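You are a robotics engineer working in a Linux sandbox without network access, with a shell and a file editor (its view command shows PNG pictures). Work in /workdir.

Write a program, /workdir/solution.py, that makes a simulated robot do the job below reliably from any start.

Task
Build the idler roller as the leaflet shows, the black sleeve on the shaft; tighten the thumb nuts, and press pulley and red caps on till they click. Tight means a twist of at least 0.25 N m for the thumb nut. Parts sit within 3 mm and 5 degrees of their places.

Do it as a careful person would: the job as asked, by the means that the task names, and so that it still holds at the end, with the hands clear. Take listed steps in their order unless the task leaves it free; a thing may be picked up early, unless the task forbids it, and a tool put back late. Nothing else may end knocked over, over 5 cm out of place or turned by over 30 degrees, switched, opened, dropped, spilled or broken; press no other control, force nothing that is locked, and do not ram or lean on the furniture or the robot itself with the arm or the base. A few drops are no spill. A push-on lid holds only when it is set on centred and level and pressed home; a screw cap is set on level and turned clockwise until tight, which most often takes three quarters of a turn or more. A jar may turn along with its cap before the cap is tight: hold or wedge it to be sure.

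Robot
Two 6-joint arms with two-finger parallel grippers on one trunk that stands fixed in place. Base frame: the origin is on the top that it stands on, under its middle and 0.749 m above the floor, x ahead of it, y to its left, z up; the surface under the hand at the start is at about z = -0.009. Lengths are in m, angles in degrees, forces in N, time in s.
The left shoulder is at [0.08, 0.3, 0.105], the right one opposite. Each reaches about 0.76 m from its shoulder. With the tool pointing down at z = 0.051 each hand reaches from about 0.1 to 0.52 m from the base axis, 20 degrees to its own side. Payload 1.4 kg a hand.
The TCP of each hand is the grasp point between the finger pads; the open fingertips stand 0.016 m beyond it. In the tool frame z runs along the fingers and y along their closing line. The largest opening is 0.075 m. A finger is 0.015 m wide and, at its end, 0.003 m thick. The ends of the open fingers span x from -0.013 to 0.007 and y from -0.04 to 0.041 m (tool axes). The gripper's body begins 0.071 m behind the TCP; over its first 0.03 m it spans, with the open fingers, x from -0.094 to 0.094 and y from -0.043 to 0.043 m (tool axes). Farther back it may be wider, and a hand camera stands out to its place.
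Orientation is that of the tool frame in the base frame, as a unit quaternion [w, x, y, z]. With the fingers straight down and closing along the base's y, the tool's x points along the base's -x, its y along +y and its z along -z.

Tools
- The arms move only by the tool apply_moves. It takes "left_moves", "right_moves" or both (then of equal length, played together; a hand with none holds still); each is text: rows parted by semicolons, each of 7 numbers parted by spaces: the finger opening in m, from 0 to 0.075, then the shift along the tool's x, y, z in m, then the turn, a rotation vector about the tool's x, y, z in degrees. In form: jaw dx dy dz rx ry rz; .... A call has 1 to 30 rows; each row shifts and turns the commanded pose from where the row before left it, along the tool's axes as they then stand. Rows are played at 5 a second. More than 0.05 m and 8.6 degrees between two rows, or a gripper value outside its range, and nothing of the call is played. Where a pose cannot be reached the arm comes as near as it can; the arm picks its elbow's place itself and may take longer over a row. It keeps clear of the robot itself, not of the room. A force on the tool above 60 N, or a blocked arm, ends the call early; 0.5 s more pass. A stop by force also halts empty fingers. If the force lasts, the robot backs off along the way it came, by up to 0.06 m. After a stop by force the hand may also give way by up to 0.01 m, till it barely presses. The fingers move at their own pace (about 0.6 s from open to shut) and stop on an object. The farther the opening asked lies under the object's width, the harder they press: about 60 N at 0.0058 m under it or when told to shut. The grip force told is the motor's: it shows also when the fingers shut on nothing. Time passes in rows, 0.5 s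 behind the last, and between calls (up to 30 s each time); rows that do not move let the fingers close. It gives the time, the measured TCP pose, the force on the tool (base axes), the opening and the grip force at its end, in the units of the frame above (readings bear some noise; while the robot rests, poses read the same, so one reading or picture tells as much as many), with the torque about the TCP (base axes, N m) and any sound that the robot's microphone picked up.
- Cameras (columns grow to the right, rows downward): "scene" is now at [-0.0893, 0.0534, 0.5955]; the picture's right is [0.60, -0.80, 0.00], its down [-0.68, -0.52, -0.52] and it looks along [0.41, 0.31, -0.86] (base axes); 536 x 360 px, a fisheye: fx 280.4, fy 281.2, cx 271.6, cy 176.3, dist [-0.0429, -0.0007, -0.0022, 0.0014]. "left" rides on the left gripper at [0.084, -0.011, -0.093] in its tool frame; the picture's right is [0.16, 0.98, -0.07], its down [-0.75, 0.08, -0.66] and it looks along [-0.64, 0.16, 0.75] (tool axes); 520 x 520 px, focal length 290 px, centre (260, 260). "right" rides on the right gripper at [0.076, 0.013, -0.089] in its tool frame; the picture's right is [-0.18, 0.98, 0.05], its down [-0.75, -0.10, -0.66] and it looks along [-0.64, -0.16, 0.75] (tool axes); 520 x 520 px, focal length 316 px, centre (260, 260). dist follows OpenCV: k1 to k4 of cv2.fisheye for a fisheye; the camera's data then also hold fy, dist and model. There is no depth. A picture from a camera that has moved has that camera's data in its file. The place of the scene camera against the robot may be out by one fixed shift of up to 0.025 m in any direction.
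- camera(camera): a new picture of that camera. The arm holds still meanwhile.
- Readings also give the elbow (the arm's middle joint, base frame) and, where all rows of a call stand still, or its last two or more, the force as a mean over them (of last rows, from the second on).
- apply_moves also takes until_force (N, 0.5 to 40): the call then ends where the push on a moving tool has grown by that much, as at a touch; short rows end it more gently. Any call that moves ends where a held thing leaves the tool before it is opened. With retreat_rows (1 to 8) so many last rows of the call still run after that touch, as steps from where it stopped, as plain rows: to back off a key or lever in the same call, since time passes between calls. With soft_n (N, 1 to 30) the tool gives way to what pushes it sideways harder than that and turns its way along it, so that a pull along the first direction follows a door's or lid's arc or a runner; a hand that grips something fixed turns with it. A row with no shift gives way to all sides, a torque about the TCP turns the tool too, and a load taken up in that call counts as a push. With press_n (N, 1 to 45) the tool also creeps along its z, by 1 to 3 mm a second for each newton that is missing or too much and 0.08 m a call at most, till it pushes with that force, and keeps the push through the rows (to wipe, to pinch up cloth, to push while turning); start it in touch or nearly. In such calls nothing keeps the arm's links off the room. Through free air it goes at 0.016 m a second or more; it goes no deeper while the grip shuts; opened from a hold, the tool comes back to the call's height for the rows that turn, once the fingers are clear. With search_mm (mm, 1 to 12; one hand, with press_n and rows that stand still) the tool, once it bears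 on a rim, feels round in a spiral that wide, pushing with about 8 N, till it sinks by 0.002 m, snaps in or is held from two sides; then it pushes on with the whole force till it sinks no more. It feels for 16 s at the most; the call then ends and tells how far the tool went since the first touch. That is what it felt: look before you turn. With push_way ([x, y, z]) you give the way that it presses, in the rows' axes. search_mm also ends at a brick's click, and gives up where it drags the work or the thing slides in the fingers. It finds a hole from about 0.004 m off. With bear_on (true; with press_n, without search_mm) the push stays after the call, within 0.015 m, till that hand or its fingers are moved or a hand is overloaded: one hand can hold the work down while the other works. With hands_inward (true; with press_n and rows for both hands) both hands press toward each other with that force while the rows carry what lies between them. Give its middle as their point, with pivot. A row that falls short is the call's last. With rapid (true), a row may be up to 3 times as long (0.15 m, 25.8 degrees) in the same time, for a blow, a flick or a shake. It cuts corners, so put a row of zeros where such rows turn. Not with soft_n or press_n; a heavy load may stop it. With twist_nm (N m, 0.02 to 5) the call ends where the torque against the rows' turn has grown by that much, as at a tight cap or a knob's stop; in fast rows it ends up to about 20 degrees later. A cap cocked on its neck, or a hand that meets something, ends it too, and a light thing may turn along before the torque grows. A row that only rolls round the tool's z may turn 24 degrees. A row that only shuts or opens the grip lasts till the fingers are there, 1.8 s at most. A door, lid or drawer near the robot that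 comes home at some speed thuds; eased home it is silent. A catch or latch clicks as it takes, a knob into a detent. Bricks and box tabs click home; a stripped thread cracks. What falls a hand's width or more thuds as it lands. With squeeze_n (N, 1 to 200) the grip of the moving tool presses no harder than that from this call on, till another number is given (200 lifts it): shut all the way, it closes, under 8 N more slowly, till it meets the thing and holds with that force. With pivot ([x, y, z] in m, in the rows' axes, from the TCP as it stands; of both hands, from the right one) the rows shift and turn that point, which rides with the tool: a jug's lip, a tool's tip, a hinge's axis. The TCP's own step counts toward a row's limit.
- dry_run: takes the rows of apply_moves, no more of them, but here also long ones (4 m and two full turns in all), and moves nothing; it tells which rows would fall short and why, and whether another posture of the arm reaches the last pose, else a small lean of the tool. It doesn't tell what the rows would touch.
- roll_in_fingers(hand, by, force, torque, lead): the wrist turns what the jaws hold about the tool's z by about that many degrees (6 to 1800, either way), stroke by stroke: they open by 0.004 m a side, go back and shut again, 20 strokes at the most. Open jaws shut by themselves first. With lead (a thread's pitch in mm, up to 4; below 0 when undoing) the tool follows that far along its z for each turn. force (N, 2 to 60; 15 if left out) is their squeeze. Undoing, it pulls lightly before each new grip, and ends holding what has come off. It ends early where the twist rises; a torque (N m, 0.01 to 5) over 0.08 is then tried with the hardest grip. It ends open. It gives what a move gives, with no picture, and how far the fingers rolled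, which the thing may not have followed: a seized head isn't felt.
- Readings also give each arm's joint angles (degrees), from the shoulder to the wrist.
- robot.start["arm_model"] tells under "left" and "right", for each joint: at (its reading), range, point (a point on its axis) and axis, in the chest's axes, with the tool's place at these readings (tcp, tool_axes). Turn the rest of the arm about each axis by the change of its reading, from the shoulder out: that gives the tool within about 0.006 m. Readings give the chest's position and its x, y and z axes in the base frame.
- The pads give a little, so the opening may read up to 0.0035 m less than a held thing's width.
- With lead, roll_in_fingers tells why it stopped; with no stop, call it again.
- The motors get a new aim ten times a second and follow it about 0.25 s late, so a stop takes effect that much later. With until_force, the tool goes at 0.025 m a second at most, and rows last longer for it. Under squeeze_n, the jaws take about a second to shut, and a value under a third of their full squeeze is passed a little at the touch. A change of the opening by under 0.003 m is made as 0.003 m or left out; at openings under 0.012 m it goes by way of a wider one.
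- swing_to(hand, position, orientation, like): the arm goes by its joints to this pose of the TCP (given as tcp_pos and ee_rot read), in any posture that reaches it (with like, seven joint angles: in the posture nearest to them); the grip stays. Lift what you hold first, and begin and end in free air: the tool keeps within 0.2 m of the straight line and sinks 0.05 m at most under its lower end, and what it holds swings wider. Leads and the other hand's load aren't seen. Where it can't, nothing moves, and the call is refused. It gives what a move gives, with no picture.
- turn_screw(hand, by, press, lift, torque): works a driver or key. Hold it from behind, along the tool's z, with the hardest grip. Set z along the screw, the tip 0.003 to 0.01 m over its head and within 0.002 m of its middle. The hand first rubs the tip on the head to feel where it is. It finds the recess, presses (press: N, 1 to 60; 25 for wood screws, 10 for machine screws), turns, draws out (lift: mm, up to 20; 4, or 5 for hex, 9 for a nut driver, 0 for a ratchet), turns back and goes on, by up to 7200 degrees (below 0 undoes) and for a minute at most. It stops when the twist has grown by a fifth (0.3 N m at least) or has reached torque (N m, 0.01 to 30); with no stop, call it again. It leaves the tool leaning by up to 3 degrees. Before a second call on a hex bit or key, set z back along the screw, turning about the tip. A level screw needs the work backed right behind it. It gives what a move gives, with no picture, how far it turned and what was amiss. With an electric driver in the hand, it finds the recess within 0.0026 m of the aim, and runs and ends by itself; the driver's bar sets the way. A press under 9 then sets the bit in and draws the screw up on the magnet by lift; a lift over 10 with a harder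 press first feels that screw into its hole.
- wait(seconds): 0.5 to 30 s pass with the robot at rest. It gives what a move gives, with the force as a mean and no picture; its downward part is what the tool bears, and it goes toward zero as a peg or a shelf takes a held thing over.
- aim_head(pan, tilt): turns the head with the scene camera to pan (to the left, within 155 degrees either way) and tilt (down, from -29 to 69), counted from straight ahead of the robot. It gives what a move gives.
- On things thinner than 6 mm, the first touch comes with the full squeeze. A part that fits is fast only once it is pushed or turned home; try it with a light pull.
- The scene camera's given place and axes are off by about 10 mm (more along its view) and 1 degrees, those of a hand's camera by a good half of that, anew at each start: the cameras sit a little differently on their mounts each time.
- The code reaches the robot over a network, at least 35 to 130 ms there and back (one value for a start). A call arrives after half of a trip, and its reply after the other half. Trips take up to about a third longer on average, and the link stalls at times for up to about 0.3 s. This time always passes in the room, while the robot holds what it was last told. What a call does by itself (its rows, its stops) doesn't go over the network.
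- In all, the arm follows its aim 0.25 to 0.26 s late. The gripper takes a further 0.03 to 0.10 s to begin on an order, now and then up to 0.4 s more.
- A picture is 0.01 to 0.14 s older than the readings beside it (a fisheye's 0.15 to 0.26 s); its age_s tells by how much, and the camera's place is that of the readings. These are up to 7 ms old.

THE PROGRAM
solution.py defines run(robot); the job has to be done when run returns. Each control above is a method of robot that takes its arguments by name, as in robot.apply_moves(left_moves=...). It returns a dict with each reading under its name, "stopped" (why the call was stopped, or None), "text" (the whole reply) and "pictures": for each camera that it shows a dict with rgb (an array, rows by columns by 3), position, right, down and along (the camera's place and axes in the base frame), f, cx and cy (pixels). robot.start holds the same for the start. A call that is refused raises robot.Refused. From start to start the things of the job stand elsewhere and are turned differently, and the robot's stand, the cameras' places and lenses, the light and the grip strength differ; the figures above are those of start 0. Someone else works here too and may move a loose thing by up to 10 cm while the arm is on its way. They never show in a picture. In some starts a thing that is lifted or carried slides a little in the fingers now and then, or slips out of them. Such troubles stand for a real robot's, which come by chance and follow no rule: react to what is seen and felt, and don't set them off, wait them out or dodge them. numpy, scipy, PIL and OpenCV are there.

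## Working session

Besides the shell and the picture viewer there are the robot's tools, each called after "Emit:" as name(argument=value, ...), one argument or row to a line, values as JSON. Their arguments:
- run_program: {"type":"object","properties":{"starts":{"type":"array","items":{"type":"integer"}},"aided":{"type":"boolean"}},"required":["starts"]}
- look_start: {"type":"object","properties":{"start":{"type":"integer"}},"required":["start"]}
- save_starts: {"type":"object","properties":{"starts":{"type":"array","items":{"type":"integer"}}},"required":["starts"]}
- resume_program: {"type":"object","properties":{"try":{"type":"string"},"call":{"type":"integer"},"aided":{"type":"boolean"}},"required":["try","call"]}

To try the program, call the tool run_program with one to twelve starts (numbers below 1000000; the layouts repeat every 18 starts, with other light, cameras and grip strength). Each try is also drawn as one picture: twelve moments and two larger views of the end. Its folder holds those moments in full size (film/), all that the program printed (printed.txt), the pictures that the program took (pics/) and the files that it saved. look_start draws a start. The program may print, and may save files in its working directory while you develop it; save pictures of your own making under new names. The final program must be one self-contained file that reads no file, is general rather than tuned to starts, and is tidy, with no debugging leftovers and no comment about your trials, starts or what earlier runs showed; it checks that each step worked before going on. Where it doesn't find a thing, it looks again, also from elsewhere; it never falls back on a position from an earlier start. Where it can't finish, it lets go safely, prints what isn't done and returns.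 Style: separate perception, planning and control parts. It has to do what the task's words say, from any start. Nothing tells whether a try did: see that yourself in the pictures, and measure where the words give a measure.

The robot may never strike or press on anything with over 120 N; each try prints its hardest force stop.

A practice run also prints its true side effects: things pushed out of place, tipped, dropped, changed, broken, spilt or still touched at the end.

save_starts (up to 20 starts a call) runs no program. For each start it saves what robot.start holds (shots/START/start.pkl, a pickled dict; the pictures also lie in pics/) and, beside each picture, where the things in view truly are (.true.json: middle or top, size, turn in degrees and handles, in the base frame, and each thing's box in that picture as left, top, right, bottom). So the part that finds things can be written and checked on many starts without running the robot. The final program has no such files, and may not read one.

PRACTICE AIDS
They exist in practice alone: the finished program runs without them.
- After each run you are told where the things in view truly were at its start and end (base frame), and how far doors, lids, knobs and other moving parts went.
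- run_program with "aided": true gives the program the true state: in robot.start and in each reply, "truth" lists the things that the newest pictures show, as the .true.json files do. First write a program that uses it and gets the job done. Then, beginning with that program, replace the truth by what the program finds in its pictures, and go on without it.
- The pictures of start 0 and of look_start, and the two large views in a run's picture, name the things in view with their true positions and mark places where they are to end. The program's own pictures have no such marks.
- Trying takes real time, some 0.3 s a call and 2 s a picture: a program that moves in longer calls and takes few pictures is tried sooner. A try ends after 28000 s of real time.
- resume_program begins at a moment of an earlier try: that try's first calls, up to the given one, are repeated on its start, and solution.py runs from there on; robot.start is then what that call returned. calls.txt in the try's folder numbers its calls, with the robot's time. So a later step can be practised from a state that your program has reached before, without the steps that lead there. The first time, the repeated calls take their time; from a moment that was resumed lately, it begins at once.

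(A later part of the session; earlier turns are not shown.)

```bash
cd /workdir && cat src/j_*
```

```text
# ======================================================================================
# The job: the steps of the leaflet
# ======================================================================================

ENDS = {"right": 1, "left": -1}
HOLLOW_UP, HOLLOW_DOWN = np.array([-Y, -Z, X]).T, np.array([Y, Z, X]).T
SHAFT_BACK, SHAFT_FORWARD, MOUTH_X = -16.0, 5.5, 77.0   # along the bed
SHELLS_END = PEDESTAL_X + SHELL_HALF
SHAFT_LIFT = 10.0                                       # degrees, for the sleeve to pass over the shell
NUT_TRAVEL, PITCH, NUT_OPENING = 8.5, 0.95, 38.0
TIGHT = 0.35                                            # N m, with a margin for the wrist's friction
RED_CAP_Z = 54.3
ATTEMPTS = 8


class Job(Hands):
    """Builds the roller step by step. A step that fails is begun again from how things are then."""

    def __init__(self, robot):
        super().__init__(robot)
        self.clicks_before = {}     # thing to be pressed on -> clicks heard before it was set on

    def steps(self):
        yield "finding the bed and the parts", self.prepare
        for name, end in ENDS.items():
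            yield f"the {name} lower shell", functools.partial(self.lay_lower_shell, end)
        yield "the shaft", self.lay_shaft
        yield "the sleeve", self.slide_on_sleeve
        yield "setting on the pulley", self.set_on_pulley
        yield "pressing the pulley home", self.press_pulley
        for name, end in ENDS.items():
            yield f"the {name} upper shell", functools.partial(self.lay_upper_shell, end)
        for name, end in ENDS.items():
            yield f"the {name} bearing cap", functools.partial(self.set_on_cap, end)
        for (name, end), (row, across) in itertools.product(ENDS.items(), (("far", 1), ("near", -1))):
            yield f"the {row} {name} thumb nut", functools.partial(self.screw_on_nut, end, across)
        for name, end in ENDS.items():
            yield f"setting on the {name} red cap", functools.partial(self.set_on_red_cap, end)
            yield f"pressing the {name} red cap home", functools.partial(self.press_red_cap, end)

    def persist(self, name, step):
        """Whether a step gets done in a few attempts."""
        for attempt in range(ATTEMPTS):
            try:
                if attempt:
                    self.free_hands()
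                if attempt and step != self.prepare:
                    self.check_bed()
                step()
                return True
            except Trouble as trouble:
                print(f"Trouble with {name}: {trouble}.")
        return False

    def stand_clear(self):
        self.free_hands()
        for arm in self.arms.values():
            self.park(arm)

    def place(self, x, y, z, matrix=np.eye(3)):
        return pose(np.array([x, y, z]) * self.belief.scale, matrix)

    def on_axis(self, x, lift=0.0):
        """A place on the shaft's axis, with its right end lifted by some degrees."""
        place = self.place(x, 0, AXIS_Z - 0.3) @ ALONG_X
        return turned(place, Y * -lift, self.place(-SHELLS_END, 0, AXIS_Z)[:3, 3])

    def along(self, place):
        return place[0, 3] / self.belief.scale

    def sitting(self, kind, place):
        """The built-in thing of a kind at about this place, if there is one."""
        return next((thing for thing in self.belief.all(kind) if thing.place is not None and gap(thing.place, place)[0] < 25), None)

    def leave(self, arm, thing, place, **limits):
        self.release(arm)
        self.lift(arm, 35)
        self.confirm(arm, thing, place, **limits)

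    def lay_lower_shell(self, end):
        seat = self.place(end * PEDESTAL_X, 0, AXIS_Z, HOLLOW_UP)
        arm, shell, (*_, seat) = self.fetch(SHELL, way_in(seat, Z * 30))
        self.hover(arm, shell, shifted(seat, Z * 7), 5, (1.3, 1.5, 0.6, 2, 2, 2))
        if not self.lower(arm, arm.held[shell].pose, seat, 2.5, self.to_and_fro()):
            raise Trouble("the shell does not go into its seat")
        self.leave(arm, shell, seat, most_tilt=15)

    def to_and_fro(self):
        return [self.bed.pose[:3, 0] * offset for offset in (1, -1, 1.5, -1.5, 2, -2, 2.5, -2.5, 3, -3)]

    def lay_shaft(self):
        arm, shaft, (*_, seat) = self.fetch(SHAFT, way_in(self.on_axis(SHAFT_BACK), Z * 45))
        self.hover(arm, shaft, shifted(seat, Z * 4), 8, (1, 1, 1.5, 1, 1, 10))
        arm.glide(self.bed.pose @ shifted(seat, Z * 2) @ inv(arm.held[shaft].pose), 5)
        self.lower(arm, arm.held[shaft].pose, seat, 3, [])
        self.leave(arm, shaft, seat, most_shift=6, most_tilt=2)

    def camera_outward(self, tools):
        """Rates hand poses by whether the camera looks over the held part at the bed."""
        return np.where(tools[:, :3, 0] @ self.bed.pose[:3, 0] > 0, 0, np.inf)

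    def behind_head(self, shaft, force, others=()):
        """Puts the left fingertips behind the shaft's head; returns their pose in the tool frame."""
        return self.touch(self.arms["left"], shaft, Z * -SHAFT_HALF * self.belief.scale, self.bed.pose[:3, 0], force,
                          opening=0, doubt=(0.1, 0.1, 7), short=8, others=others, final=self.on_axis(SHAFT_FORWARD))

    def advance_shaft(self, shaft, tips):
        """Pushes the shaft forward with the left fingertips."""
        left = self.arms["left"]
        start, goal = self.along(self.place_of(left, tips)), SHAFT_FORWARD - SHAFT_HALF
        for x in np.linspace(start, goal, 2 + int(abs(goal - start) / 7))[1:]:
            left.settle(self.bed.pose @ self.place(x, 0, AXIS_Z), (1, 2, 2, 4, 4, 4), tips, tries=3)
        self.belief.mount(shaft, self.on_axis(SHAFT_FORWARD))

    def thread(self, kind, half, later, wish):
        """Holds a part's bore before the end of the shaft, and pushes the shaft into it from behind.

        Returns the part, its pose in the right tool, the later places and the left fingertips' pose in their tool.
        """
        left, right, shaft = self.arms["left"], self.arms["right"], self.belief.all(SHAFT)[0]
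        outside = self.on_axis(SHAFT_FORWARD + SHAFT_HALF + half + 5)
        places = [shifted(self.on_axis(MOUTH_X + half), Z * 45), shifted(outside, Z * 35), outside, self.on_axis(MOUTH_X + half)]
        _, thing, (_, over, outside, ready, *later) = self.fetch(kind, places + later, ("right",), wish)
        mouth = pose(Z * -half * self.belief.scale * np.sign(ready[0, 2]))
        self.belief.mount(shaft, self.on_axis(self.along(shaft.place)))
        for place in (over, shifted(outside, Z * 3)):
            self.see(right, self.bed, thing)
            right.glide(self.bed.pose @ place @ inv(right.held[thing].pose))
        others = [self.belief.joints("right", self.bed.pose @ place @ inv(right.held[thing].pose)) for place in (ready, *later)]
        tips = self.behind_head(shaft, LIGHT_PUSH, others)
        jutting = max(0, self.along(shaft.place) + SHAFT_HALF + 5 - MOUTH_X)
        right.glide(self.bed.pose @ shifted(ready, X * (jutting + 2)) @ inv(right.held[thing].pose), 5)
        self.align(right, thing, shifted(ready, X * jutting), (0.6, 0.6, 1.5, 2, 2, 8), mouth)
        self.advance_shaft(shaft, tips)
        carried, way = right.held[thing].pose, self.bed.pose[:3, 0]
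        for short in np.arange(0, jutting - 2, 6)[::-1]:
            if not right.settle(self.bed.pose @ shifted(ready, X * short) @ mouth, (1, 1, 2.5, 3, 3, 10), carried @ mouth, tries=3):
                break

        def entered():
            return self.along(self.place_of(left, tips)) + 2 * SHAFT_HALF - self.along(self.place_of(right, carried @ mouth)) > 6

        pushes = [Push(right, carried @ mouth, -way), Push(left, tips, way)]
        if not self.link.wriggle(pushes, 4, spiral(way), entered):
            self.link.relax(left, right)
            right.glide(shifted(right.tool, way * 15), 4)
            raise Trouble(f"the {kind.name} does not go onto the shaft")
        self.link.relax(left, right)
        right.held = {}
        self.belief.mount(thing, self.place_of(right, carried))
        return thing, carried, later, tips

    def slide_on_sleeve(self):
        """Threads the sleeve on, lifts the shaft's end by it and slides it over the right shell to the middle."""
        left, right = self.arms["left"], self.arms["right"]
        start = MOUTH_X + SLEEVE_HALF - 2
        later = [self.on_axis(start, SHAFT_LIFT), self.on_axis(PEDESTAL_X, SHAFT_LIFT), self.on_axis(0, SHAFT_LIFT), self.on_axis(0)]

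        def wish(tools):
            return self.camera_outward(tools) + 10 * (tools[:, :3, 2] @ self.bed.pose[:3, 0])**2

        sleeve, carried, (*_, seat), tips = self.thread(SLEEVE, SLEEVE_HALF, later, wish)
        spin = inv(self.on_axis(0)) @ seat

        def go(x, lift):
            tool = self.bed.pose @ self.on_axis(x, lift) @ spin @ inv(carried)
            right.nudge(self.belief.joints("right", tool) - right.joints, free=lift == SHAFT_LIFT)

        right.set_jaws(0, squeeze_n=8)
        go(start, 0)
        right.bias = right.bias + right.lead_for(Z * 1.5)
        for lift in np.linspace(0, SHAFT_LIFT, 5)[1:]:
            go(start, lift)
        for x in np.linspace(start, 15, 11)[1:]:
            go(x, SHAFT_LIFT)
        left.glide(shifted(left.tool, self.bed.pose[:3, 0] * (SHAFT_BACK + 3 - SHAFT_FORWARD)))
        for x, lift in ((6, SHAFT_LIFT), (-1, SHAFT_LIFT), (-1, 6), (-1, 3.5)):
            go(x, lift)
        right.bias = np.zeros(6)
        self.lower(right, carried, seat, 3, self.to_and_fro())
        self.belief.mount(self.belief.all(SHAFT)[0], self.on_axis(SHAFT_BACK))
        left.glide(shifted(left.tool, Z * 10 - self.bed.pose[:3, 0] * 15))
        self.leave(right, sleeve, seat, most_shift=3.5, most_tilt=3)

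    def set_on_pulley(self):
        left, right, clicks = self.arms["left"], self.arms["right"], self.link.clicks
        pulley, carried, (seat,), tips = self.thread(PULLEY, PULLEY_HALF, [self.on_axis(MOUTH_X + PULLEY_HALF)], self.camera_outward)
        self.clicks_before[pulley], way = clicks, self.bed.pose[:3, 0]
        pushes = [Push(right, carried, -way), Push(left, tips, way)]
        short = self.place_of(right, carried)[0, 3] - seat[0, 3]
        self.link.ramp({right: pushes[0].aim(6, shift=-way * short), left: pushes[1].aim(6)}, rows=8)
        self.link.relax(left, right)
        self.leave(right, pulley, seat, most_shift=6, most_tilt=8)

    def press_pulley(self):
        """Presses the pulley on with the right fingertips, against the left ones behind the shaft's head."""
        left, right, way = self.arms["left"], self.arms["right"], self.bed.pose[:3, 0]
        shaft, pulley = self.belief.all(SHAFT)[0], self.belief.all(PULLEY)[0]
        self.belief.mount(pulley, self.on_axis(self.along(pulley.place)))
        left_tips = self.behind_head(shaft, HARDEST_PUSH)
        self.advance_shaft(shaft, left_tips)
        right_tips = self.touch(right, pulley, (0, 2, PULLEY_HALF * self.belief.scale), -way, HARDEST_PUSH,
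                                opening=20, doubt=(0.1, 0.1, 4))
        if self.link.clicks == self.clicks_before[pulley]:
            self.link.press(25, Push(right, right_tips, -way), Push(left, left_tips, way))
        right.glide(shifted(right.tool, way * 15 + Z * 10))
        left.glide(shifted(left.tool, -way * 15 + Z * 10))
        for arm in (left, right):
            self.lift(arm, 40)
        if self.link.clicks == self.clicks_before[pulley]:
            raise Trouble("the pulley did not click")
        self.belief.mount(pulley, self.on_axis(SHAFT_HALF))

    def lay_upper_shell(self, end):
        def crosswise(tools):
            return np.where(abs(tools[:, :3, 1] @ self.bed.pose[:3, 0]) < 0.5, 0, np.inf)

        seat = self.place(end * PEDESTAL_X, 0, AXIS_Z, HOLLOW_DOWN)
        arm, shell, (*_, seat) = self.fetch(SHELL, way_in(seat, Z * 35), wish=crosswise)
        for offset in (0.8, 2.2, -0.4, -1.6):
            self.hover(arm, shell, shifted(seat, X * offset + Z * 5), 5, (1, 1.5, 0.5, 1.5, 2, 2))
            if self.lower(arm, arm.held[shell].pose, shifted(seat, Z), 1.5, []):
                break
            arm.sink(-7)
        else:
            raise Trouble("the shell does not go down on the shaft")
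        arm.settle(self.bed.pose @ shifted(seat, Z * 1.5), (2, 2, 0.7, 3, 3, 4), arm.held[shell].pose, tries=3)
        self.leave(arm, shell, seat)

    def set_on_cap(self, end):
        seat = self.place(end * PEDESTAL_X, 0, AXIS_Z)
        studs = (STUD_TOP - AXIS_Z) * self.belief.scale
        arm, cap, (*_, seat) = self.fetch(CAP, way_in(seat, Z * 45))
        self.hover(arm, cap, shifted(seat, Z * (studs - 1)), 5, (0.5, 0.5, 1.5, 2, 2, 0.8))
        carried = arm.held[cap].pose
        if not self.lower(arm, carried, shifted(seat, Z * (studs - 6)), 3, spiral(Z)):
            raise Trouble("the cap does not go onto the studs")
        arm.glide(self.bed.pose @ shifted(seat, Z * 5) @ inv(carried), 4)
        if not self.lower(arm, carried, seat, 2, self.to_and_fro()):
            raise Trouble("the cap does not go down on the shell")
        self.leave(arm, cap, seat)

    def screw_on_nut(self, end, across):
        """Sets a nut on its stud and turns it down, stroke by stroke, till it is tight."""
        def upright(tools):
            return np.where(tools[:, 2, 2] < -0.992, 0, np.inf)

        seat = self.place(end * PEDESTAL_X, across * STUD_Y, AXIS_Z + EAR)
        start = shifted(seat, Z * NUT_TRAVEL * self.belief.scale)
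        grasp, width = NUT.grasps[TILTS.index(0)], NUT.widths[0]
        strokes = {arm: self.planner.stroke(arm.side, way_in(self.bed.pose @ seat, Z * 15), grasp)
                   for arm in self.nearest_arms(apply(self.bed.pose, seat[:3, 3]))}
        arm = max(strokes, key=lambda arm: min(len(strokes[arm]), 26))
        turns, nut, carried = strokes[arm], self.sitting(NUT, seat), None
        if len(turns) < 4:
            raise Trouble("no hand can turn a nut there")
        if nut:
            self.travel(arm, self.bed.pose @ shifted(start, Z * 25) @ turns[len(turns) // 2] @ grasp, NUT_OPENING)
            self.measure(arm, nut, (0.2, 0.2, 3), 0.3)
            arm.glide(self.bed.pose @ start @ turns[len(turns) // 2] @ grasp)
        else:
            _, nut, (*_, start) = self.fetch(NUT, way_in(start, Z * 25), (arm.side,), upright)
            self.hover(arm, nut, shifted(start, Z * 4), 3.5, (0.5, 0.5, 1.2, 1.5, 1.5, 30))
            if not self.lower(arm, arm.held[nut].pose, start, 1.5, spiral(Z)):
                raise Trouble("the nut does not go onto its stud")
            carried = arm.held.pop(nut).pose
            self.belief.mount(nut, start)

        def spun(some_turns, rise, hold):
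            frame = self.bed.pose @ shifted(seat, Z * (nut.place[2, 3] - seat[2, 3] + rise))
            return [self.belief.joints(arm.side, frame @ each @ hold) for each in some_turns]

        def reached():
            return int(np.argmin([gap(arm.tool, self.bed.pose @ seat @ each @ grasp)[1] for each in turns]))

        stiff = 0
        for _ in range(int(np.ceil((NUT_TRAVEL + 4) / PITCH * 45 / (len(turns) - 1)))):
            if carried is not None:
                near_seat = nut.place[2, 3] - seat[2, 3] < 2
                stiff = stiff + 1 if self.twist(arm, spun(turns[reached():], -2, inv(carried)), 8 * near_seat) else 0
                self.link.relax(arm)
                arm.set_jaws(NUT_OPENING)
            if stiff >= 2:
                break
            if stiff:
                arm.renew_aim()
            arm.follow(spun(turns[reached()::-1], 2, grasp))
            self.belief.mount(nut, shifted(seat, Z * (nut.place[2, 3] - seat[2, 3])) @ turns[0])
            if not (self.measure(arm, nut, (0.2, 0.2, 1), 0.3) or self.measure(arm, nut, (0.4, 0.4, 3), 1)):
                raise Trouble("the nut is not seen on its stud")
            arm.settle(nut.pose @ grasp, (1.2, 1.5, 1.5, 2, 2, 10))
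            carried = self.grip(arm, nut, grasp, width)
        arm.set_jaws(NUT_OPENING)
        self.lift(arm, 30)
        if nut.place[2, 3] - seat[2, 3] > 2:
            raise Trouble("the nut does not run down to the cap")
        if stiff < 2:
            raise Trouble("the nut does not get tight")
        self.belief.mount(nut, seat)

    def twist(self, arm, path, weight):
        """Turns the hand along a path, bearing down so that the bed stays put; returns whether the nut got stiff."""
        lead = arm.lead_for(-Z * weight)
        aims = np.array(arm.aims_along(path)) + lead
        for part in np.array_split(np.arange(len(path)), 1 + len(path) // 16):
            try:
                arm.play(aims[part], np.array(path)[part], rest=0, twist_nm=TIGHT + 0.1)
            except Trouble as stop:
                if "torque grew" not in str(stop):
                    raise
                return True
            if arm.moment[2] > TIGHT:
                return True
        return False

    def set_on_red_cap(self, end):
        seat = self.place(end * PEDESTAL_X, 0, RED_CAP_Z)
        cap = self.sitting(CAP, seat)
        arm, red_cap, (*_, seat) = self.fetch(RED_CAP, way_in(seat, Z * 30))
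        self.clicks_before[red_cap] = self.link.clicks
        self.measure(arm, cap, (0.5, 0.5, 0.1), (0.1, 0.1, 1))
        seat = shifted(seat, (cap.place[:3, 3] - seat[:3, 3]) * [1, 1, 0])
        self.hover(arm, red_cap, shifted(seat, Z * 5.5), 3.5, (0.5, 0.5, 1.2, 2, 2, 30))
        if not self.lower(arm, arm.held[red_cap].pose, seat, 2.5, spiral(Z)):
            raise Trouble("the red cap does not go onto its nipple")
        self.link.press(7, Push(arm, arm.held[red_cap].pose, -Z))
        self.leave(arm, red_cap, shifted(seat, Z), most_shift=3, most_tilt=12)

    def press_red_cap(self, end):
        red_cap = self.sitting(RED_CAP, self.place(end * PEDESTAL_X, 0, RED_CAP_Z))
        if self.link.clicks == self.clicks_before[red_cap]:
            arm = self.nearest_arms(red_cap.middle)[0]
            self.park(self.arms[OPPOSITE[arm.side]])
            tips = self.touch(arm, red_cap, Z * RED_HEIGHT * self.belief.scale, -Z, HARDEST_PUSH, opening=6, doubt=0.5)
            self.link.press(9, Push(arm, tips, -Z))
            self.lift(arm, 30)
        if self.link.clicks == self.clicks_before[red_cap]:
            raise Trouble("the red cap did not click")


def run(robot):
    job = Job(robot)
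    to_do = list(job.steps())
    while to_do and job.persist(*to_do[0]):
        to_do.pop(0)
    job.persist("standing clear", job.stand_clear)
    print("Not done: " + ", ".join(name for name, _ in to_do) + "." if to_do else "The idler roller is built.")
```

```bash
cd /workdir && cat src/g_* src/h_*
```

```text
# ======================================================================================
# Control
# ======================================================================================

READING_SIGNS = {"left": (-1, 1, 1, 1, 1, 1), "right": (1, 1, 1, 1, -1, -1)}
FRICTION = np.array([0.38, 0.25, 0.95, 0.75, 0.8, 0.8])
BACKLASH = np.array([0.2, 0.04, 0.01, 0.05, 0.14, 0.15])
SHOULDER = np.eye(6)[1]
BUCKLING_FORCE = 70.0                                       # at which the wrist would give way sideways
SCATTER = np.array([0.13, 0.19, 0.22, 0.19, 0.13, 0.19])   # of where a joint comes to rest


class Arm:
    """One arm, steered joint by joint: each aim leads its joint by what friction holds it back."""

    def __init__(self, link, side, belief):
        self.link, self.side, self.belief = link, side, belief
        self.held = {}                  # thing -> its fit in the tool frame
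        self.slack = np.zeros(6)        # where each joint stands in its backlash, from -1 to 1
        self.friction = FRICTION
        self.bias = np.zeros(6)         # what a joint trails more going forward, and less going back
        self.motors = self.motor_angles(link.robot.start)
        self.read(link.robot.start)
        self.aim, self.opening = self.motors, self.width

    @property
    def joints(self):
        return self.motors - BACKLASH * self.slack

    @property
    def tool(self):
        return self.belief.tool(self.side, self.joints)

    def trail(self, joints, way):
        return self.friction + way * self.bias + weight_torques(self.side, joints) * [0, 0.11, 0, 0, 0, 0]

    def motor_angles(self, reply):
        """The joint readings, made finer with the tool's reading."""
        angles = np.array(reply[f"{self.side}_joint angles"])[[0, 1, 3, 4, 5, 6]]
        angles = (angles - [0, 0, 90, 90, 90, 0]) * READING_SIGNS[self.side]
        told = pose(np.array(reply[f"{self.side}_tcp_pos"]) * 1000,
                    Rotation.from_quat(np.roll(reply[f"{self.side}_ee_rot"], -1)).as_matrix())
        slopes = jacobian(self.side, angles, told[:3, 3])
        weighted = slopes.T @ np.linalg.inv(spread(0.1, 0.06))
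        return angles + np.linalg.solve(weighted @ slopes + np.eye(6) / 0.03**2,
                                        weighted @ difference(told, forward(self.side, angles)))

    def read(self, reply, path=()):
        """Takes in the readings after a move along about this path."""
        motors = self.motor_angles(reply)
        steps = np.diff([self.joints, *(path if len(path) > 1 else [self.joints])], axis=0)
        shares = (abs(steps) + 1e-6) / (abs(steps) + 1e-6).sum(0)
        steps = steps + (motors - self.motors - steps.sum(0)) * shares
        for step in steps:
            self.slack = np.clip(self.slack + step / BACKLASH, -1, 1)
        self.belief.arm_moved(self.side, abs(steps).sum(0))
        self.motors = motors
        self.width = reply[f"{self.side}_gripper_width"] * 1000
        self.moment = np.array(reply[f"{self.side}_moment"])

    def renew_aim(self):
        """In free air: tells the robot the aim outright, as stops and long rows of steps leave it a little off."""
        self.aim = np.clip(self.aim, JOINT_LOW + 2, JOINT_HIGH - 2)
        tool = forward(self.side, self.aim)
        self.link.call("swing_to", {self: ()}, hand=self.side, position=(tool[:3, 3] / 1000).tolist(),
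                       orientation=np.roll(Rotation.from_matrix(tool[:3, :3]).as_quat(), 1).tolist())

    def rows_to(self, aim):
        aim = np.clip(aim, JOINT_LOW, JOINT_HIGH)
        step = inv(forward(self.side, self.aim)) @ forward(self.side, aim)
        if norm(step[:3, 3]) > 48 or norm(rotvec(step)) > 8.4 or abs(aim - self.aim).max() > 15:
            return self.rows_to((self.aim + aim) / 2) + self.rows_to(aim)
        self.aim = aim
        return [" ".join(f"{value:.6f}" for value in (self.opening / 1000, *step[:3, 3] / 1000, *rotvec(step)))]

    def aims_along(self, path):
        at, lead, aims = self.joints, self.aim - self.joints, []
        for joints in path:
            moving, way = abs(joints - at) > 0.08, np.sign(joints - at)
            lead = np.where(moving, way * (self.trail(joints, way) + BACKLASH), lead)
            at = np.where(moving, joints, at)
            aims.append(at + lead)
        return aims

    def play(self, aims, path=(), rest=2, **options):
        self.link.play({self: aims}, rest, {self: path}, **options)

    def follow(self, path, rest=2):
        self.play(self.aims_along(path), path, rest)

    def glide(self, tool, step=10.0):
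        """Moves the hand on a straight line."""
        self.follow([self.belief.joints(self.side, each) for each in line(self.tool, tool, step)])

    def sink(self, depth):
        """Lowers the hand by the shoulder alone, so that the other joints add no scatter."""
        step = SHOULDER * depth / -jacobian(self.side, self.joints, self.tool[:3, 3])[2, 1]
        self.follow(joint_path([self.joints, self.joints + step], 0.1 if depth > 0 else 0.4))

    def raised(self, frame, height):
        """The pose from which a carried pose sinks by this height to the frame."""
        shoulder = link_frames(self.side, self.joints + self.belief.values[self.side, "offsets"])[1]
        axis, pivot = shoulder[:3, 1], shoulder[:3, 3]
        return turned(frame, axis * np.degrees(height / np.cross(axis, frame[:3, 3] - pivot)[2]), pivot)

    def levers(self, carried=np.eye(4)):
        return self.belief.levers(self.side, self.joints, (self.tool @ carried)[:3, 3])

    def lead_for(self, force):
        """How far the aims have to lead the joints for the hand to give this force."""
        return force @ self.levers() / STIFFNESS

    def set_jaws(self, opening, **options):
        rows = 2 + int(abs(opening - self.width) / 25)
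        self.opening = float(np.clip(opening, 0, WIDE_OPEN))
        self.play([self.aim], rest=rows, **options)

    def misfit(self, goal, tolerances, carried):
        """The error of a pose that the hand carries, and the joints' effect on it, in tolerances."""
        frame = self.tool @ carried
        weights = np.kron(np.eye(2), goal[:3, :3].T) / np.array(tolerances)[:, None]
        true_joints = self.joints + self.belief.joint_errors(self.side, self.joints)
        return weights @ difference(goal, frame), weights @ jacobian(self.side, true_joints, frame[:3, 3])

    def settle(self, goal, tolerances, carried=np.eye(4), tries=8):
        """Nudges as few joints as will do, till the carried pose is at the goal (tolerances in its axes)."""
        for _ in range(tries):
            error, slopes = self.misfit(goal, tolerances, carried)
            if norm(error) < 1:
                return True
            self.nudge(best_nudge(error, slopes), free=True)
        return norm(self.misfit(goal, tolerances, carried)[0]) < 1

    def nudge(self, step, free=False):
        way, before = np.sign(step), self.motors
        trail, ahead = self.trail(self.joints, way), way * (self.aim - self.motors)
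        lead = np.maximum(trail, (trail + 2 * ahead) / 3)
        self.play([np.where(way == 0, self.aim, self.joints + step + way * (lead + BACKLASH))])
        went = way * (self.motors - before) > 0.05
        trailing = np.clip(way * (self.aim - self.motors) - trail, -0.4, 0.4)
        if free:
            self.friction = np.clip(self.friction + 0.06 * went * trailing, 0.75 * FRICTION, 1.35 * FRICTION)
            self.bias = np.clip(self.bias + 0.2 * went * trailing * way, -0.6, 0.6)


def best_nudge(error, slopes):
    """The joint steps that leave the least error to be expected, as each moved joint adds its scatter."""
    options = []
    for chosen in list(itertools.product((0, 1), repeat=6))[1:]:
        used = slopes * chosen
        step = np.linalg.solve(used.T @ used + 0.02 * np.eye(6), used.T @ error)
        left = error - used @ step
        options.append((left @ left + 0.02 * step @ step + 0.4 * np.sum((used * SCATTER)**2), step))
    useful = [option for option in options if norm(error - slopes @ option[1]) < max(0.8, 0.5 * norm(error))]
    return min(useful or options, key=lambda option: option[0])[1]


class Push:
    """A hand that stands in touch at a pose which it carries, and pushes as the aims lead its joints."""

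    def __init__(self, arm, carried, way):
        self.arm, self.tool, self.carried, self.way = arm, arm.tool, carried, way
        self.levers = arm.levers(carried)
        self.steering = np.zeros(3)     # force that keeps the hand from drifting

    @property
    def gone(self):
        return ((self.arm.tool - self.tool) @ self.carried)[:3, 3]

    @property
    def drift(self):
        return self.gone - self.way * (self.gone @ self.way)

    def aim(self, force, aside=0, shift=0):
        """The aim for a force along the way and another aside, with the hand shifted from where it began."""
        force = self.way * force + aside + self.steering
        joints = self.arm.belief.joints(self.arm.side, shifted(self.tool, shift))
        friction = SHOULDER * self.arm.trail(joints, 0) * np.clip(-force[2] / 2.5, -1, 1)
        return joints + force @ self.levers / STIFFNESS + friction

    def steer(self, shift, force):
        """Adds the force that shifts the hand by this much; the harder it pushes, the more easily it gives."""
        compliance = np.radians(self.levers / STIFFNESS) @ self.levers.T * 1000
        self.steering = self.steering + np.linalg.solve(compliance, shift) * (1 - force / BUCKLING_FORCE)


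class Link:
    """The way to the robot: it plays the arms' aims, keeps their readings fresh and counts the clicks heard."""

    def __init__(self, robot, belief):
        self.robot, self.clicks = robot, 0
        self.arms = {side: Arm(self, side, belief) for side in SIDES}

    def call(self, name, paths, **arguments):
        """Makes a call that moves some arms along about these paths."""
        try:
            reply = getattr(self.robot, name)(**arguments)
            problem = reply["stopped"] or ("out of reach" in reply["text"] and "a pose was out of reach")
        except self.robot.Refused as refusal:
            reply, problem = self.robot.wait(seconds=0.5), str(refusal)
        self.clicks += bool(re.search("heard:.*(snap|click)", reply["text"]))
        for arm in self.arms.values():
            arm.read(reply, () if problem else paths.get(arm, ()))
        if problem:
            for arm in paths:
                arm.aim = arm.motors
            raise Trouble(problem)

    def play(self, aims, rest=2, paths={}, **options):
        """Plays the aims of one arm or both, then rests for some rows."""
        rows = {arm: [row for aim in aims[arm] for row in arm.rows_to(aim)] for arm in aims}
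        count = max(map(len, rows.values())) + rest
        for arm in rows:
            rows[arm] += arm.rows_to(arm.aim) * (count - len(rows[arm]))
        for first in range(0, count, 30):
            moves = {f"{arm.side}_moves": ";".join(rows[arm][first:first + 30]) for arm in rows}
            self.call("apply_moves", {arm: paths.get(arm, ())[first:first + 30] for arm in rows}, **moves, **options)

    def ramp(self, aims, rows=4):
        self.play({arm: np.linspace(arm.aim, aim, rows + 1)[1:] for arm, aim in aims.items()})

    def relax(self, *arms):
        """Takes the push off hands that stand in touch."""
        self.play({arm: [arm.motors] for arm in arms}, rest=0)

    def wriggle(self, pushes, force, offsets, done):
        """Keeps pushing while the first hand feels its way from offset to offset, till something is done."""
        feeler, drag = pushes[0], 1.2
        if not done():
            self.ramp({push.arm: push.aim(force) for push in pushes})
        for offset in offsets:
            if done():
                return True
            way = unit(offset - feeler.drift)
            self.ramp({feeler.arm: feeler.aim(force, way * drag, offset)}, rows=3)
            drag = np.clip(drag + 0.2 * (offset - feeler.drift) @ way, 0.5, 4)
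        return done()

    def press(self, travel, push, *backing):
        """Pushes ever harder till a click is heard or the hand slips, then eases off. A backing hand stands its ground."""
        clicks, pushes = self.clicks, (push, *backing)
        for force in range(3, HARDEST_PUSH + 1, 3):
            self.ramp({each.arm: each.aim(force, shift=each.way * 3) for each in pushes}, rows=2)
            if self.clicks > clicks or push.gone @ push.way > travel or max(norm(each.drift) for each in pushes) > 8:
                break
            push.steer(-push.drift, force)
            for each in backing:
                each.steer(each.way * (2 + force / 15) - each.gone, force)
        self.ramp({each.arm: each.aim(0, -each.steering) for each in pushes}, rows=10)


# ======================================================================================
# The job: getting to know the bench
# ======================================================================================

BLUE_TRAY, GREY_TRAY = (SHELL, SHAFT, SLEEVE, PULLEY), (CAP, NUT, RED_CAP)
CRADLES = {SHAFT: 4.0, SLEEVE: 7.2}     # how far above its tray's floor a part lies


class Bench:
    """The two arms with their cameras, and what they have found."""

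    def __init__(self, robot):
        self.robot, self.belief = robot, Belief()
        self.link, self.eyes = Link(robot, self.belief), Eyes(robot, self.belief)
        self.arms, self.bed = self.link.arms, self.belief.bed
        self.planner = Planner(self.belief, self.arms)
        self.leaflet, self.trays = None, []
        self.last_poses = {}    # kind -> where a part of it was known to be before it got lost

    def nearest_arms(self, point):
        return sorted(self.arms.values(), key=lambda arm: norm(arm_base(arm.side) - point))

    def park(self, arm):
        goal = self.planner.parkings[arm.side]
        if abs(goal - arm.joints).max() > 5:
            arm.renew_aim()
            arm.follow(self.planner.route(arm, goal), rest=0)

    def travel(self, arm, tool, opening=None, alone=True):
        if alone:
            self.park(self.arms[OPPOSITE[arm.side]])
        arm.renew_aim()
        arm.bias = np.zeros(6)
        arm.opening = arm.opening if opening is None else opening
        arm.follow(self.planner.route(arm, self.belief.joints(arm.side, tool)))
        if np.any(abs(arm.aim - arm.joints) > arm.trail(arm.joints, 0) + 1):
            arm.renew_aim()

    def picture_of(self, point, distance, yaw, pitch=15, arms=None):
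        """A picture of a point, and the arm that took it: the best placed one, if any can."""
        for arm in arms or self.nearest_arms(point):
            tool = self.planner.view(arm.side, self.eyes.mounts[arm.side], point, distance, yaw, pitch)
            if tool is not None:
                with contextlib.suppress(NoWay):
                    self.travel(arm, tool, WIDE_OPEN)
                    return self.eyes.picture(arm), arm
        return None, None

    def prepare(self):
        self.belief.things, self.trays = [], []
        for arm in self.arms.values():
            self.calibrate_camera(arm)
            arm.follow(joint_path([arm.joints, np.r_[arm.joints[0], PARKED[1:]]]), rest=0)
        self.find_bed()
        for arm in self.nearest_arms(self.bed.middle):
            self.calibrate_arm(arm)
        for kinds, way in ((GREY_TRAY, 1), (BLUE_TRAY, -1)):
            self.last_poses.update(dict.fromkeys(kinds, self.bed.pose @ pose(X * 300 * way) @ ALONG_X))
            self.survey(kinds, tidy=True)
            self.measure_tray(kinds)
            self.survey(kinds, tidy=True)

    def calibrate_camera(self, arm):
        arm.renew_aim()
        shots = []
        for opening in (WIDE_OPEN, 15, 45):
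            arm.set_jaws(opening)
            shots.append((self.eyes.finger_picture(arm), round(arm.width, 1)))
        self.eyes.mounts[arm.side], self.eyes.whites[arm.side], support = fit_mount(arm.side, shots)
        return support

    def find_bed(self):
        """Finds the bed, and the leaflet that stands behind it, with the head camera."""
        def beds_in(picture):
            return detect(picture, BED, self.belief.table, BED.rests, lambda point: norm(point[:2]) < 620,
                          height_doubt=0.3, least_support=0.3)

        for pan in (0, 35, -35, 15, -15):
            self.robot.aim_head(pan=pan, tilt=55)
            beds = beds_in(head_picture(self.eyes.shot("scene")))
            if beds:
                break
        else:
            raise Trouble("the bed is not to be seen")
        frame = beds[0].pose
        frame = pose((*frame[:2, 3], self.belief.table), rot(Z * (bearing(frame[:, 0]) % 180 - 180)))
        self.belief.put(self.bed, frame, spread((25, 25, 40), 3))
        self.belief.lay(self.bed, frame, 0.05, spread(0, 0.02))
        self.robot.aim_head(pan=float(bearing(apply(frame, Y * 250))), tilt=45)
        _, leaflet = find_leaflet(head_picture(self.eyes.shot("scene")), frame)
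        self.leaflet = inv(frame) @ leaflet
        self.furnish()

    def furnish(self):
        """Tells the planner of the leaflet, the wall behind it and the trays, which were measured from the bed."""
        half, depth, height = LEAFLET_SIZE
        card = Shape([Prism([(-depth - 5, 0), (depth, 0), (0, height + 10)], -half - 5, half + 5, ALONG_X, spacing=50)])
        wall = Shape([Box(-1500, 1500, depth, depth + 200, -100, 1000)])
        origin = shifted(self.bed.pose, Z * -self.belief.table)
        self.planner.furnish([(shape, origin @ place) for shape, place in [(card, self.leaflet), (wall, self.leaflet), *self.trays]])

    def spot_bed(self, picture, arm):
        """Whether the bed is found in a picture, though it may be well off where it was believed to be."""
        fits = detect(picture, BED, self.belief.table, BED.rests, lambda point: norm(point - self.bed.middle) < 160, height_doubt=20)
        return any(self.eyes.follow(picture, arm, self.bed, BED.nearest(fit.pose, self.bed.pose)) for fit in fits[:1])

    def calibrate_arm(self, arm):
        """Looks at the bed from several sides, which shows how the arm's readings are off."""
        seen = False
        for distance, yaw, pitch in ((300, 0, 30), (250, 50, 15), (200, 0, 5), (250, -50, 15), (230, 0, 40)):
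            picture, _ = self.picture_of(self.bed.middle, distance, yaw, pitch, [arm])
            if picture and seen:
                self.eyes.follow(picture, arm, self.bed)
            elif picture:
                seen = self.spot_bed(picture, arm)
        if not seen:
            raise Trouble(f"the {arm.side} camera does not find the bed")
        self.furnish()

    def check_bed(self):
        """Makes sure of where the bed stands."""
        for yaw in (0, 40, -40, 80, -80):
            picture, arm = self.picture_of(self.bed.middle, 290, yaw)
            if picture and self.eyes.follow(picture, arm, self.bed):
                return
            self.belief.shake(self.bed, 30, 8)
            if picture and self.spot_bed(picture, arm):
                return
        raise Trouble("the bed is not to be seen")

    def survey(self, kinds, tidy=False):
        """Looks over the bench, outward from where they were last, till all parts of these kinds are found.

        Tidy parts lie in their trays the usual way up; others may lie anyhow.
        """
        around = self.last_poses[kinds[0]][:3, 3] * [1, 1, 0]
        spots = np.array([(x, y, self.belief.table) for x in range(40, 760, 25) for y in range(-800, 801, 25)])
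        spots = spots[norm(spots - around) < 380]
        for shape, frame in self.planner.fixed_solids()[:None if tidy else 2]:
            spots = spots[shape.distance(apply(inv(frame), spots + Z * 5)) > 10]
        unseen = np.ones(len(spots))
        for attempt in range(14):
            found = [thing.middle for thing in self.belief.loose(kinds) if tidy]
            missing = [kind for kind in kinds if len(self.belief.all(kind)) < kind.count]
            if not missing:
                return
            chance = unseen * np.exp(-norm(spots - np.mean([around, *found], 0))**2 / (2 * 100**2))
            near = cdist(spots, spots) < 85
            index = np.argmax(near @ chance)
            unseen[near[index]] *= 0.6
            picture, arm = self.picture_of(spots[index], 230, (0, 30, -30)[attempt % 3])
            if picture:
                self.take_stock(picture, arm, missing, tidy)
                unseen[picture.frames(spots, 40) & picture.shows(spots) & (norm(spots - picture.eye) < 280)] *= 0.3

    def measure_tray(self, kinds):
        def parts():
            if not self.belief.loose(kinds):
                raise Trouble("no parts are to be seen")
            return np.array([thing.middle for thing in self.belief.loose(kinds)])

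        pictures = []
        for yaw in (35, -35):
            picture, arm = self.picture_of(parts().mean(0), 300, yaw)
            if picture:
                self.take_stock(picture, arm, kinds, tidy=True)
                pictures.append(picture)
        frame, size = find_tray(pictures, parts(), self.belief.table)
        self.trays.append((tray_shape(*size), inv(self.bed.pose) @ frame))
        self.furnish()

    def take_stock(self, picture, arm, kinds, tidy=False):
        """Corrects the known things in the picture, forgets those that are gone, and adds new ones of these kinds."""
        def near(point):
            return norm(point - picture.eye) < 380

        for thing in self.belief.loose((BED, *PARTS)):
            if picture.frames(thing.middle) and near(thing.middle) and not self.review(picture, arm, thing):
                if thing is not self.bed and picture.contour(*thing.solid, self.eyes.in_front_of(picture, thing))[1] > 0.9:
                    self.forget(thing)
        floors = {kind: self.belief.table + TRAY_FLOOR + tidy * CRADLES.get(kind, 0) for kind in kinds}
        finds = [(fit, kind) for kind in kinds for fit in detect(
            picture, kind, floors[kind], kind.rests[:kind.usual if tidy else None], near, self.planner.fixed_solids()[:1])]
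        for fit, kind in sorted(finds, key=lambda find: -find[0].support):
            if tidy and kind in CRADLES and picture.colour("blue")[surroundings(picture, kind.shape, fit.pose)].mean() < 0.6:
                continue
            rivals = [other for other in self.belief.things if overlap(kind, fit.pose, other.kind, other.pose, 8 * tidy)]
            if not rivals and len(self.belief.all(kind)) == kind.count:
                rivals = [min(self.belief.all(kind), key=lambda other: (other.place is not None, other.support))]
            if all(rival in self.belief.loose() and rival.support < fit.support - 0.12 for rival in rivals):
                self.forget(*rivals)
                # The pulley's faces look alike, but only the one that faced right in the tray can go outward.
                outward = self.bed.pose[:3, 0] if tidy else self.last_poses[kind][:3, 2]
                frame = kind.reversed(fit.pose) if kind is PULLEY and fit.pose[:3, 2] @ outward < 0 else fit.pose
                if len(self.belief.all(kind)) < kind.count:
                    self.note(picture, arm, Thing(kind, frame, support=fit.support), frame, floors[kind] if tidy else None)

    def review(self, picture, arm, thing):
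        """Whether a loose thing is seen, though it may lie otherwise than was believed."""
        fit = self.eyes.follow(picture, arm, thing)
        frame = None if thing is self.bed else self.eyes.better_pose(picture, thing, fit)
        if frame is not None:
            self.note(picture, arm, thing, frame)
        return bool(fit) or frame is not None

    def note(self, picture, arm, thing, frame, floor=None):
        self.belief.put(thing, frame)
        self.lay(thing, floor)
        self.eyes.follow(picture, arm, thing, frame)

    def lay(self, thing, floor=None):
        """Tells the belief that the thing lies in one of its rests, at this height or on whatever is under it."""
        kind, axis = thing.kind, thing.pose[:3, 2]
        height_doubt, tilt_doubt = 0.6, spread(0, 0.3)
        if floor is None:
            under = np.r_[thing.middle[:2], self.belief.table + TRAY_FLOOR / 2]
            in_tray = any(shape.distance(apply(inv(frame), [under])) < 0 for shape, frame in self.planner.fixed_solids())
            floor = self.belief.table + in_tray * (TRAY_FLOOR + CRADLES.get(kind, 0) / 2)
            height_doubt += in_tray * CRADLES.get(kind, 0) / 2
        if kind is not CAP and abs(axis[2]) < 0.7:
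            resting = turned(thing.pose, swing(axis, unit(axis * [1, 1, 0])))
            tilt_doubt = spread(0, (0.3, 0.3, 0.3 if kind is SHELL and thing.pose[2, 1] > 0.9 else 60), resting)
            if kind is SHELL and thing.pose[2, 1] > 0.9:
                resting = turned(resting, swing(resting[:3, 1], Z))
        else:
            up = thing.pose[:3, np.argmax(abs(thing.pose[2, :3]))]
            resting = turned(thing.pose, swing(up, Z * np.sign(up[2])))
        resting = shifted(resting, Z * (floor - apply(resting, kind.shape.points)[:, 2].min()))
        self.belief.lay(thing, resting, height_doubt, tilt_doubt)

    def forget(self, *things):
        for thing in things:
            self.last_poses[thing.kind] = thing.pose
            self.belief.things.remove(thing)
```

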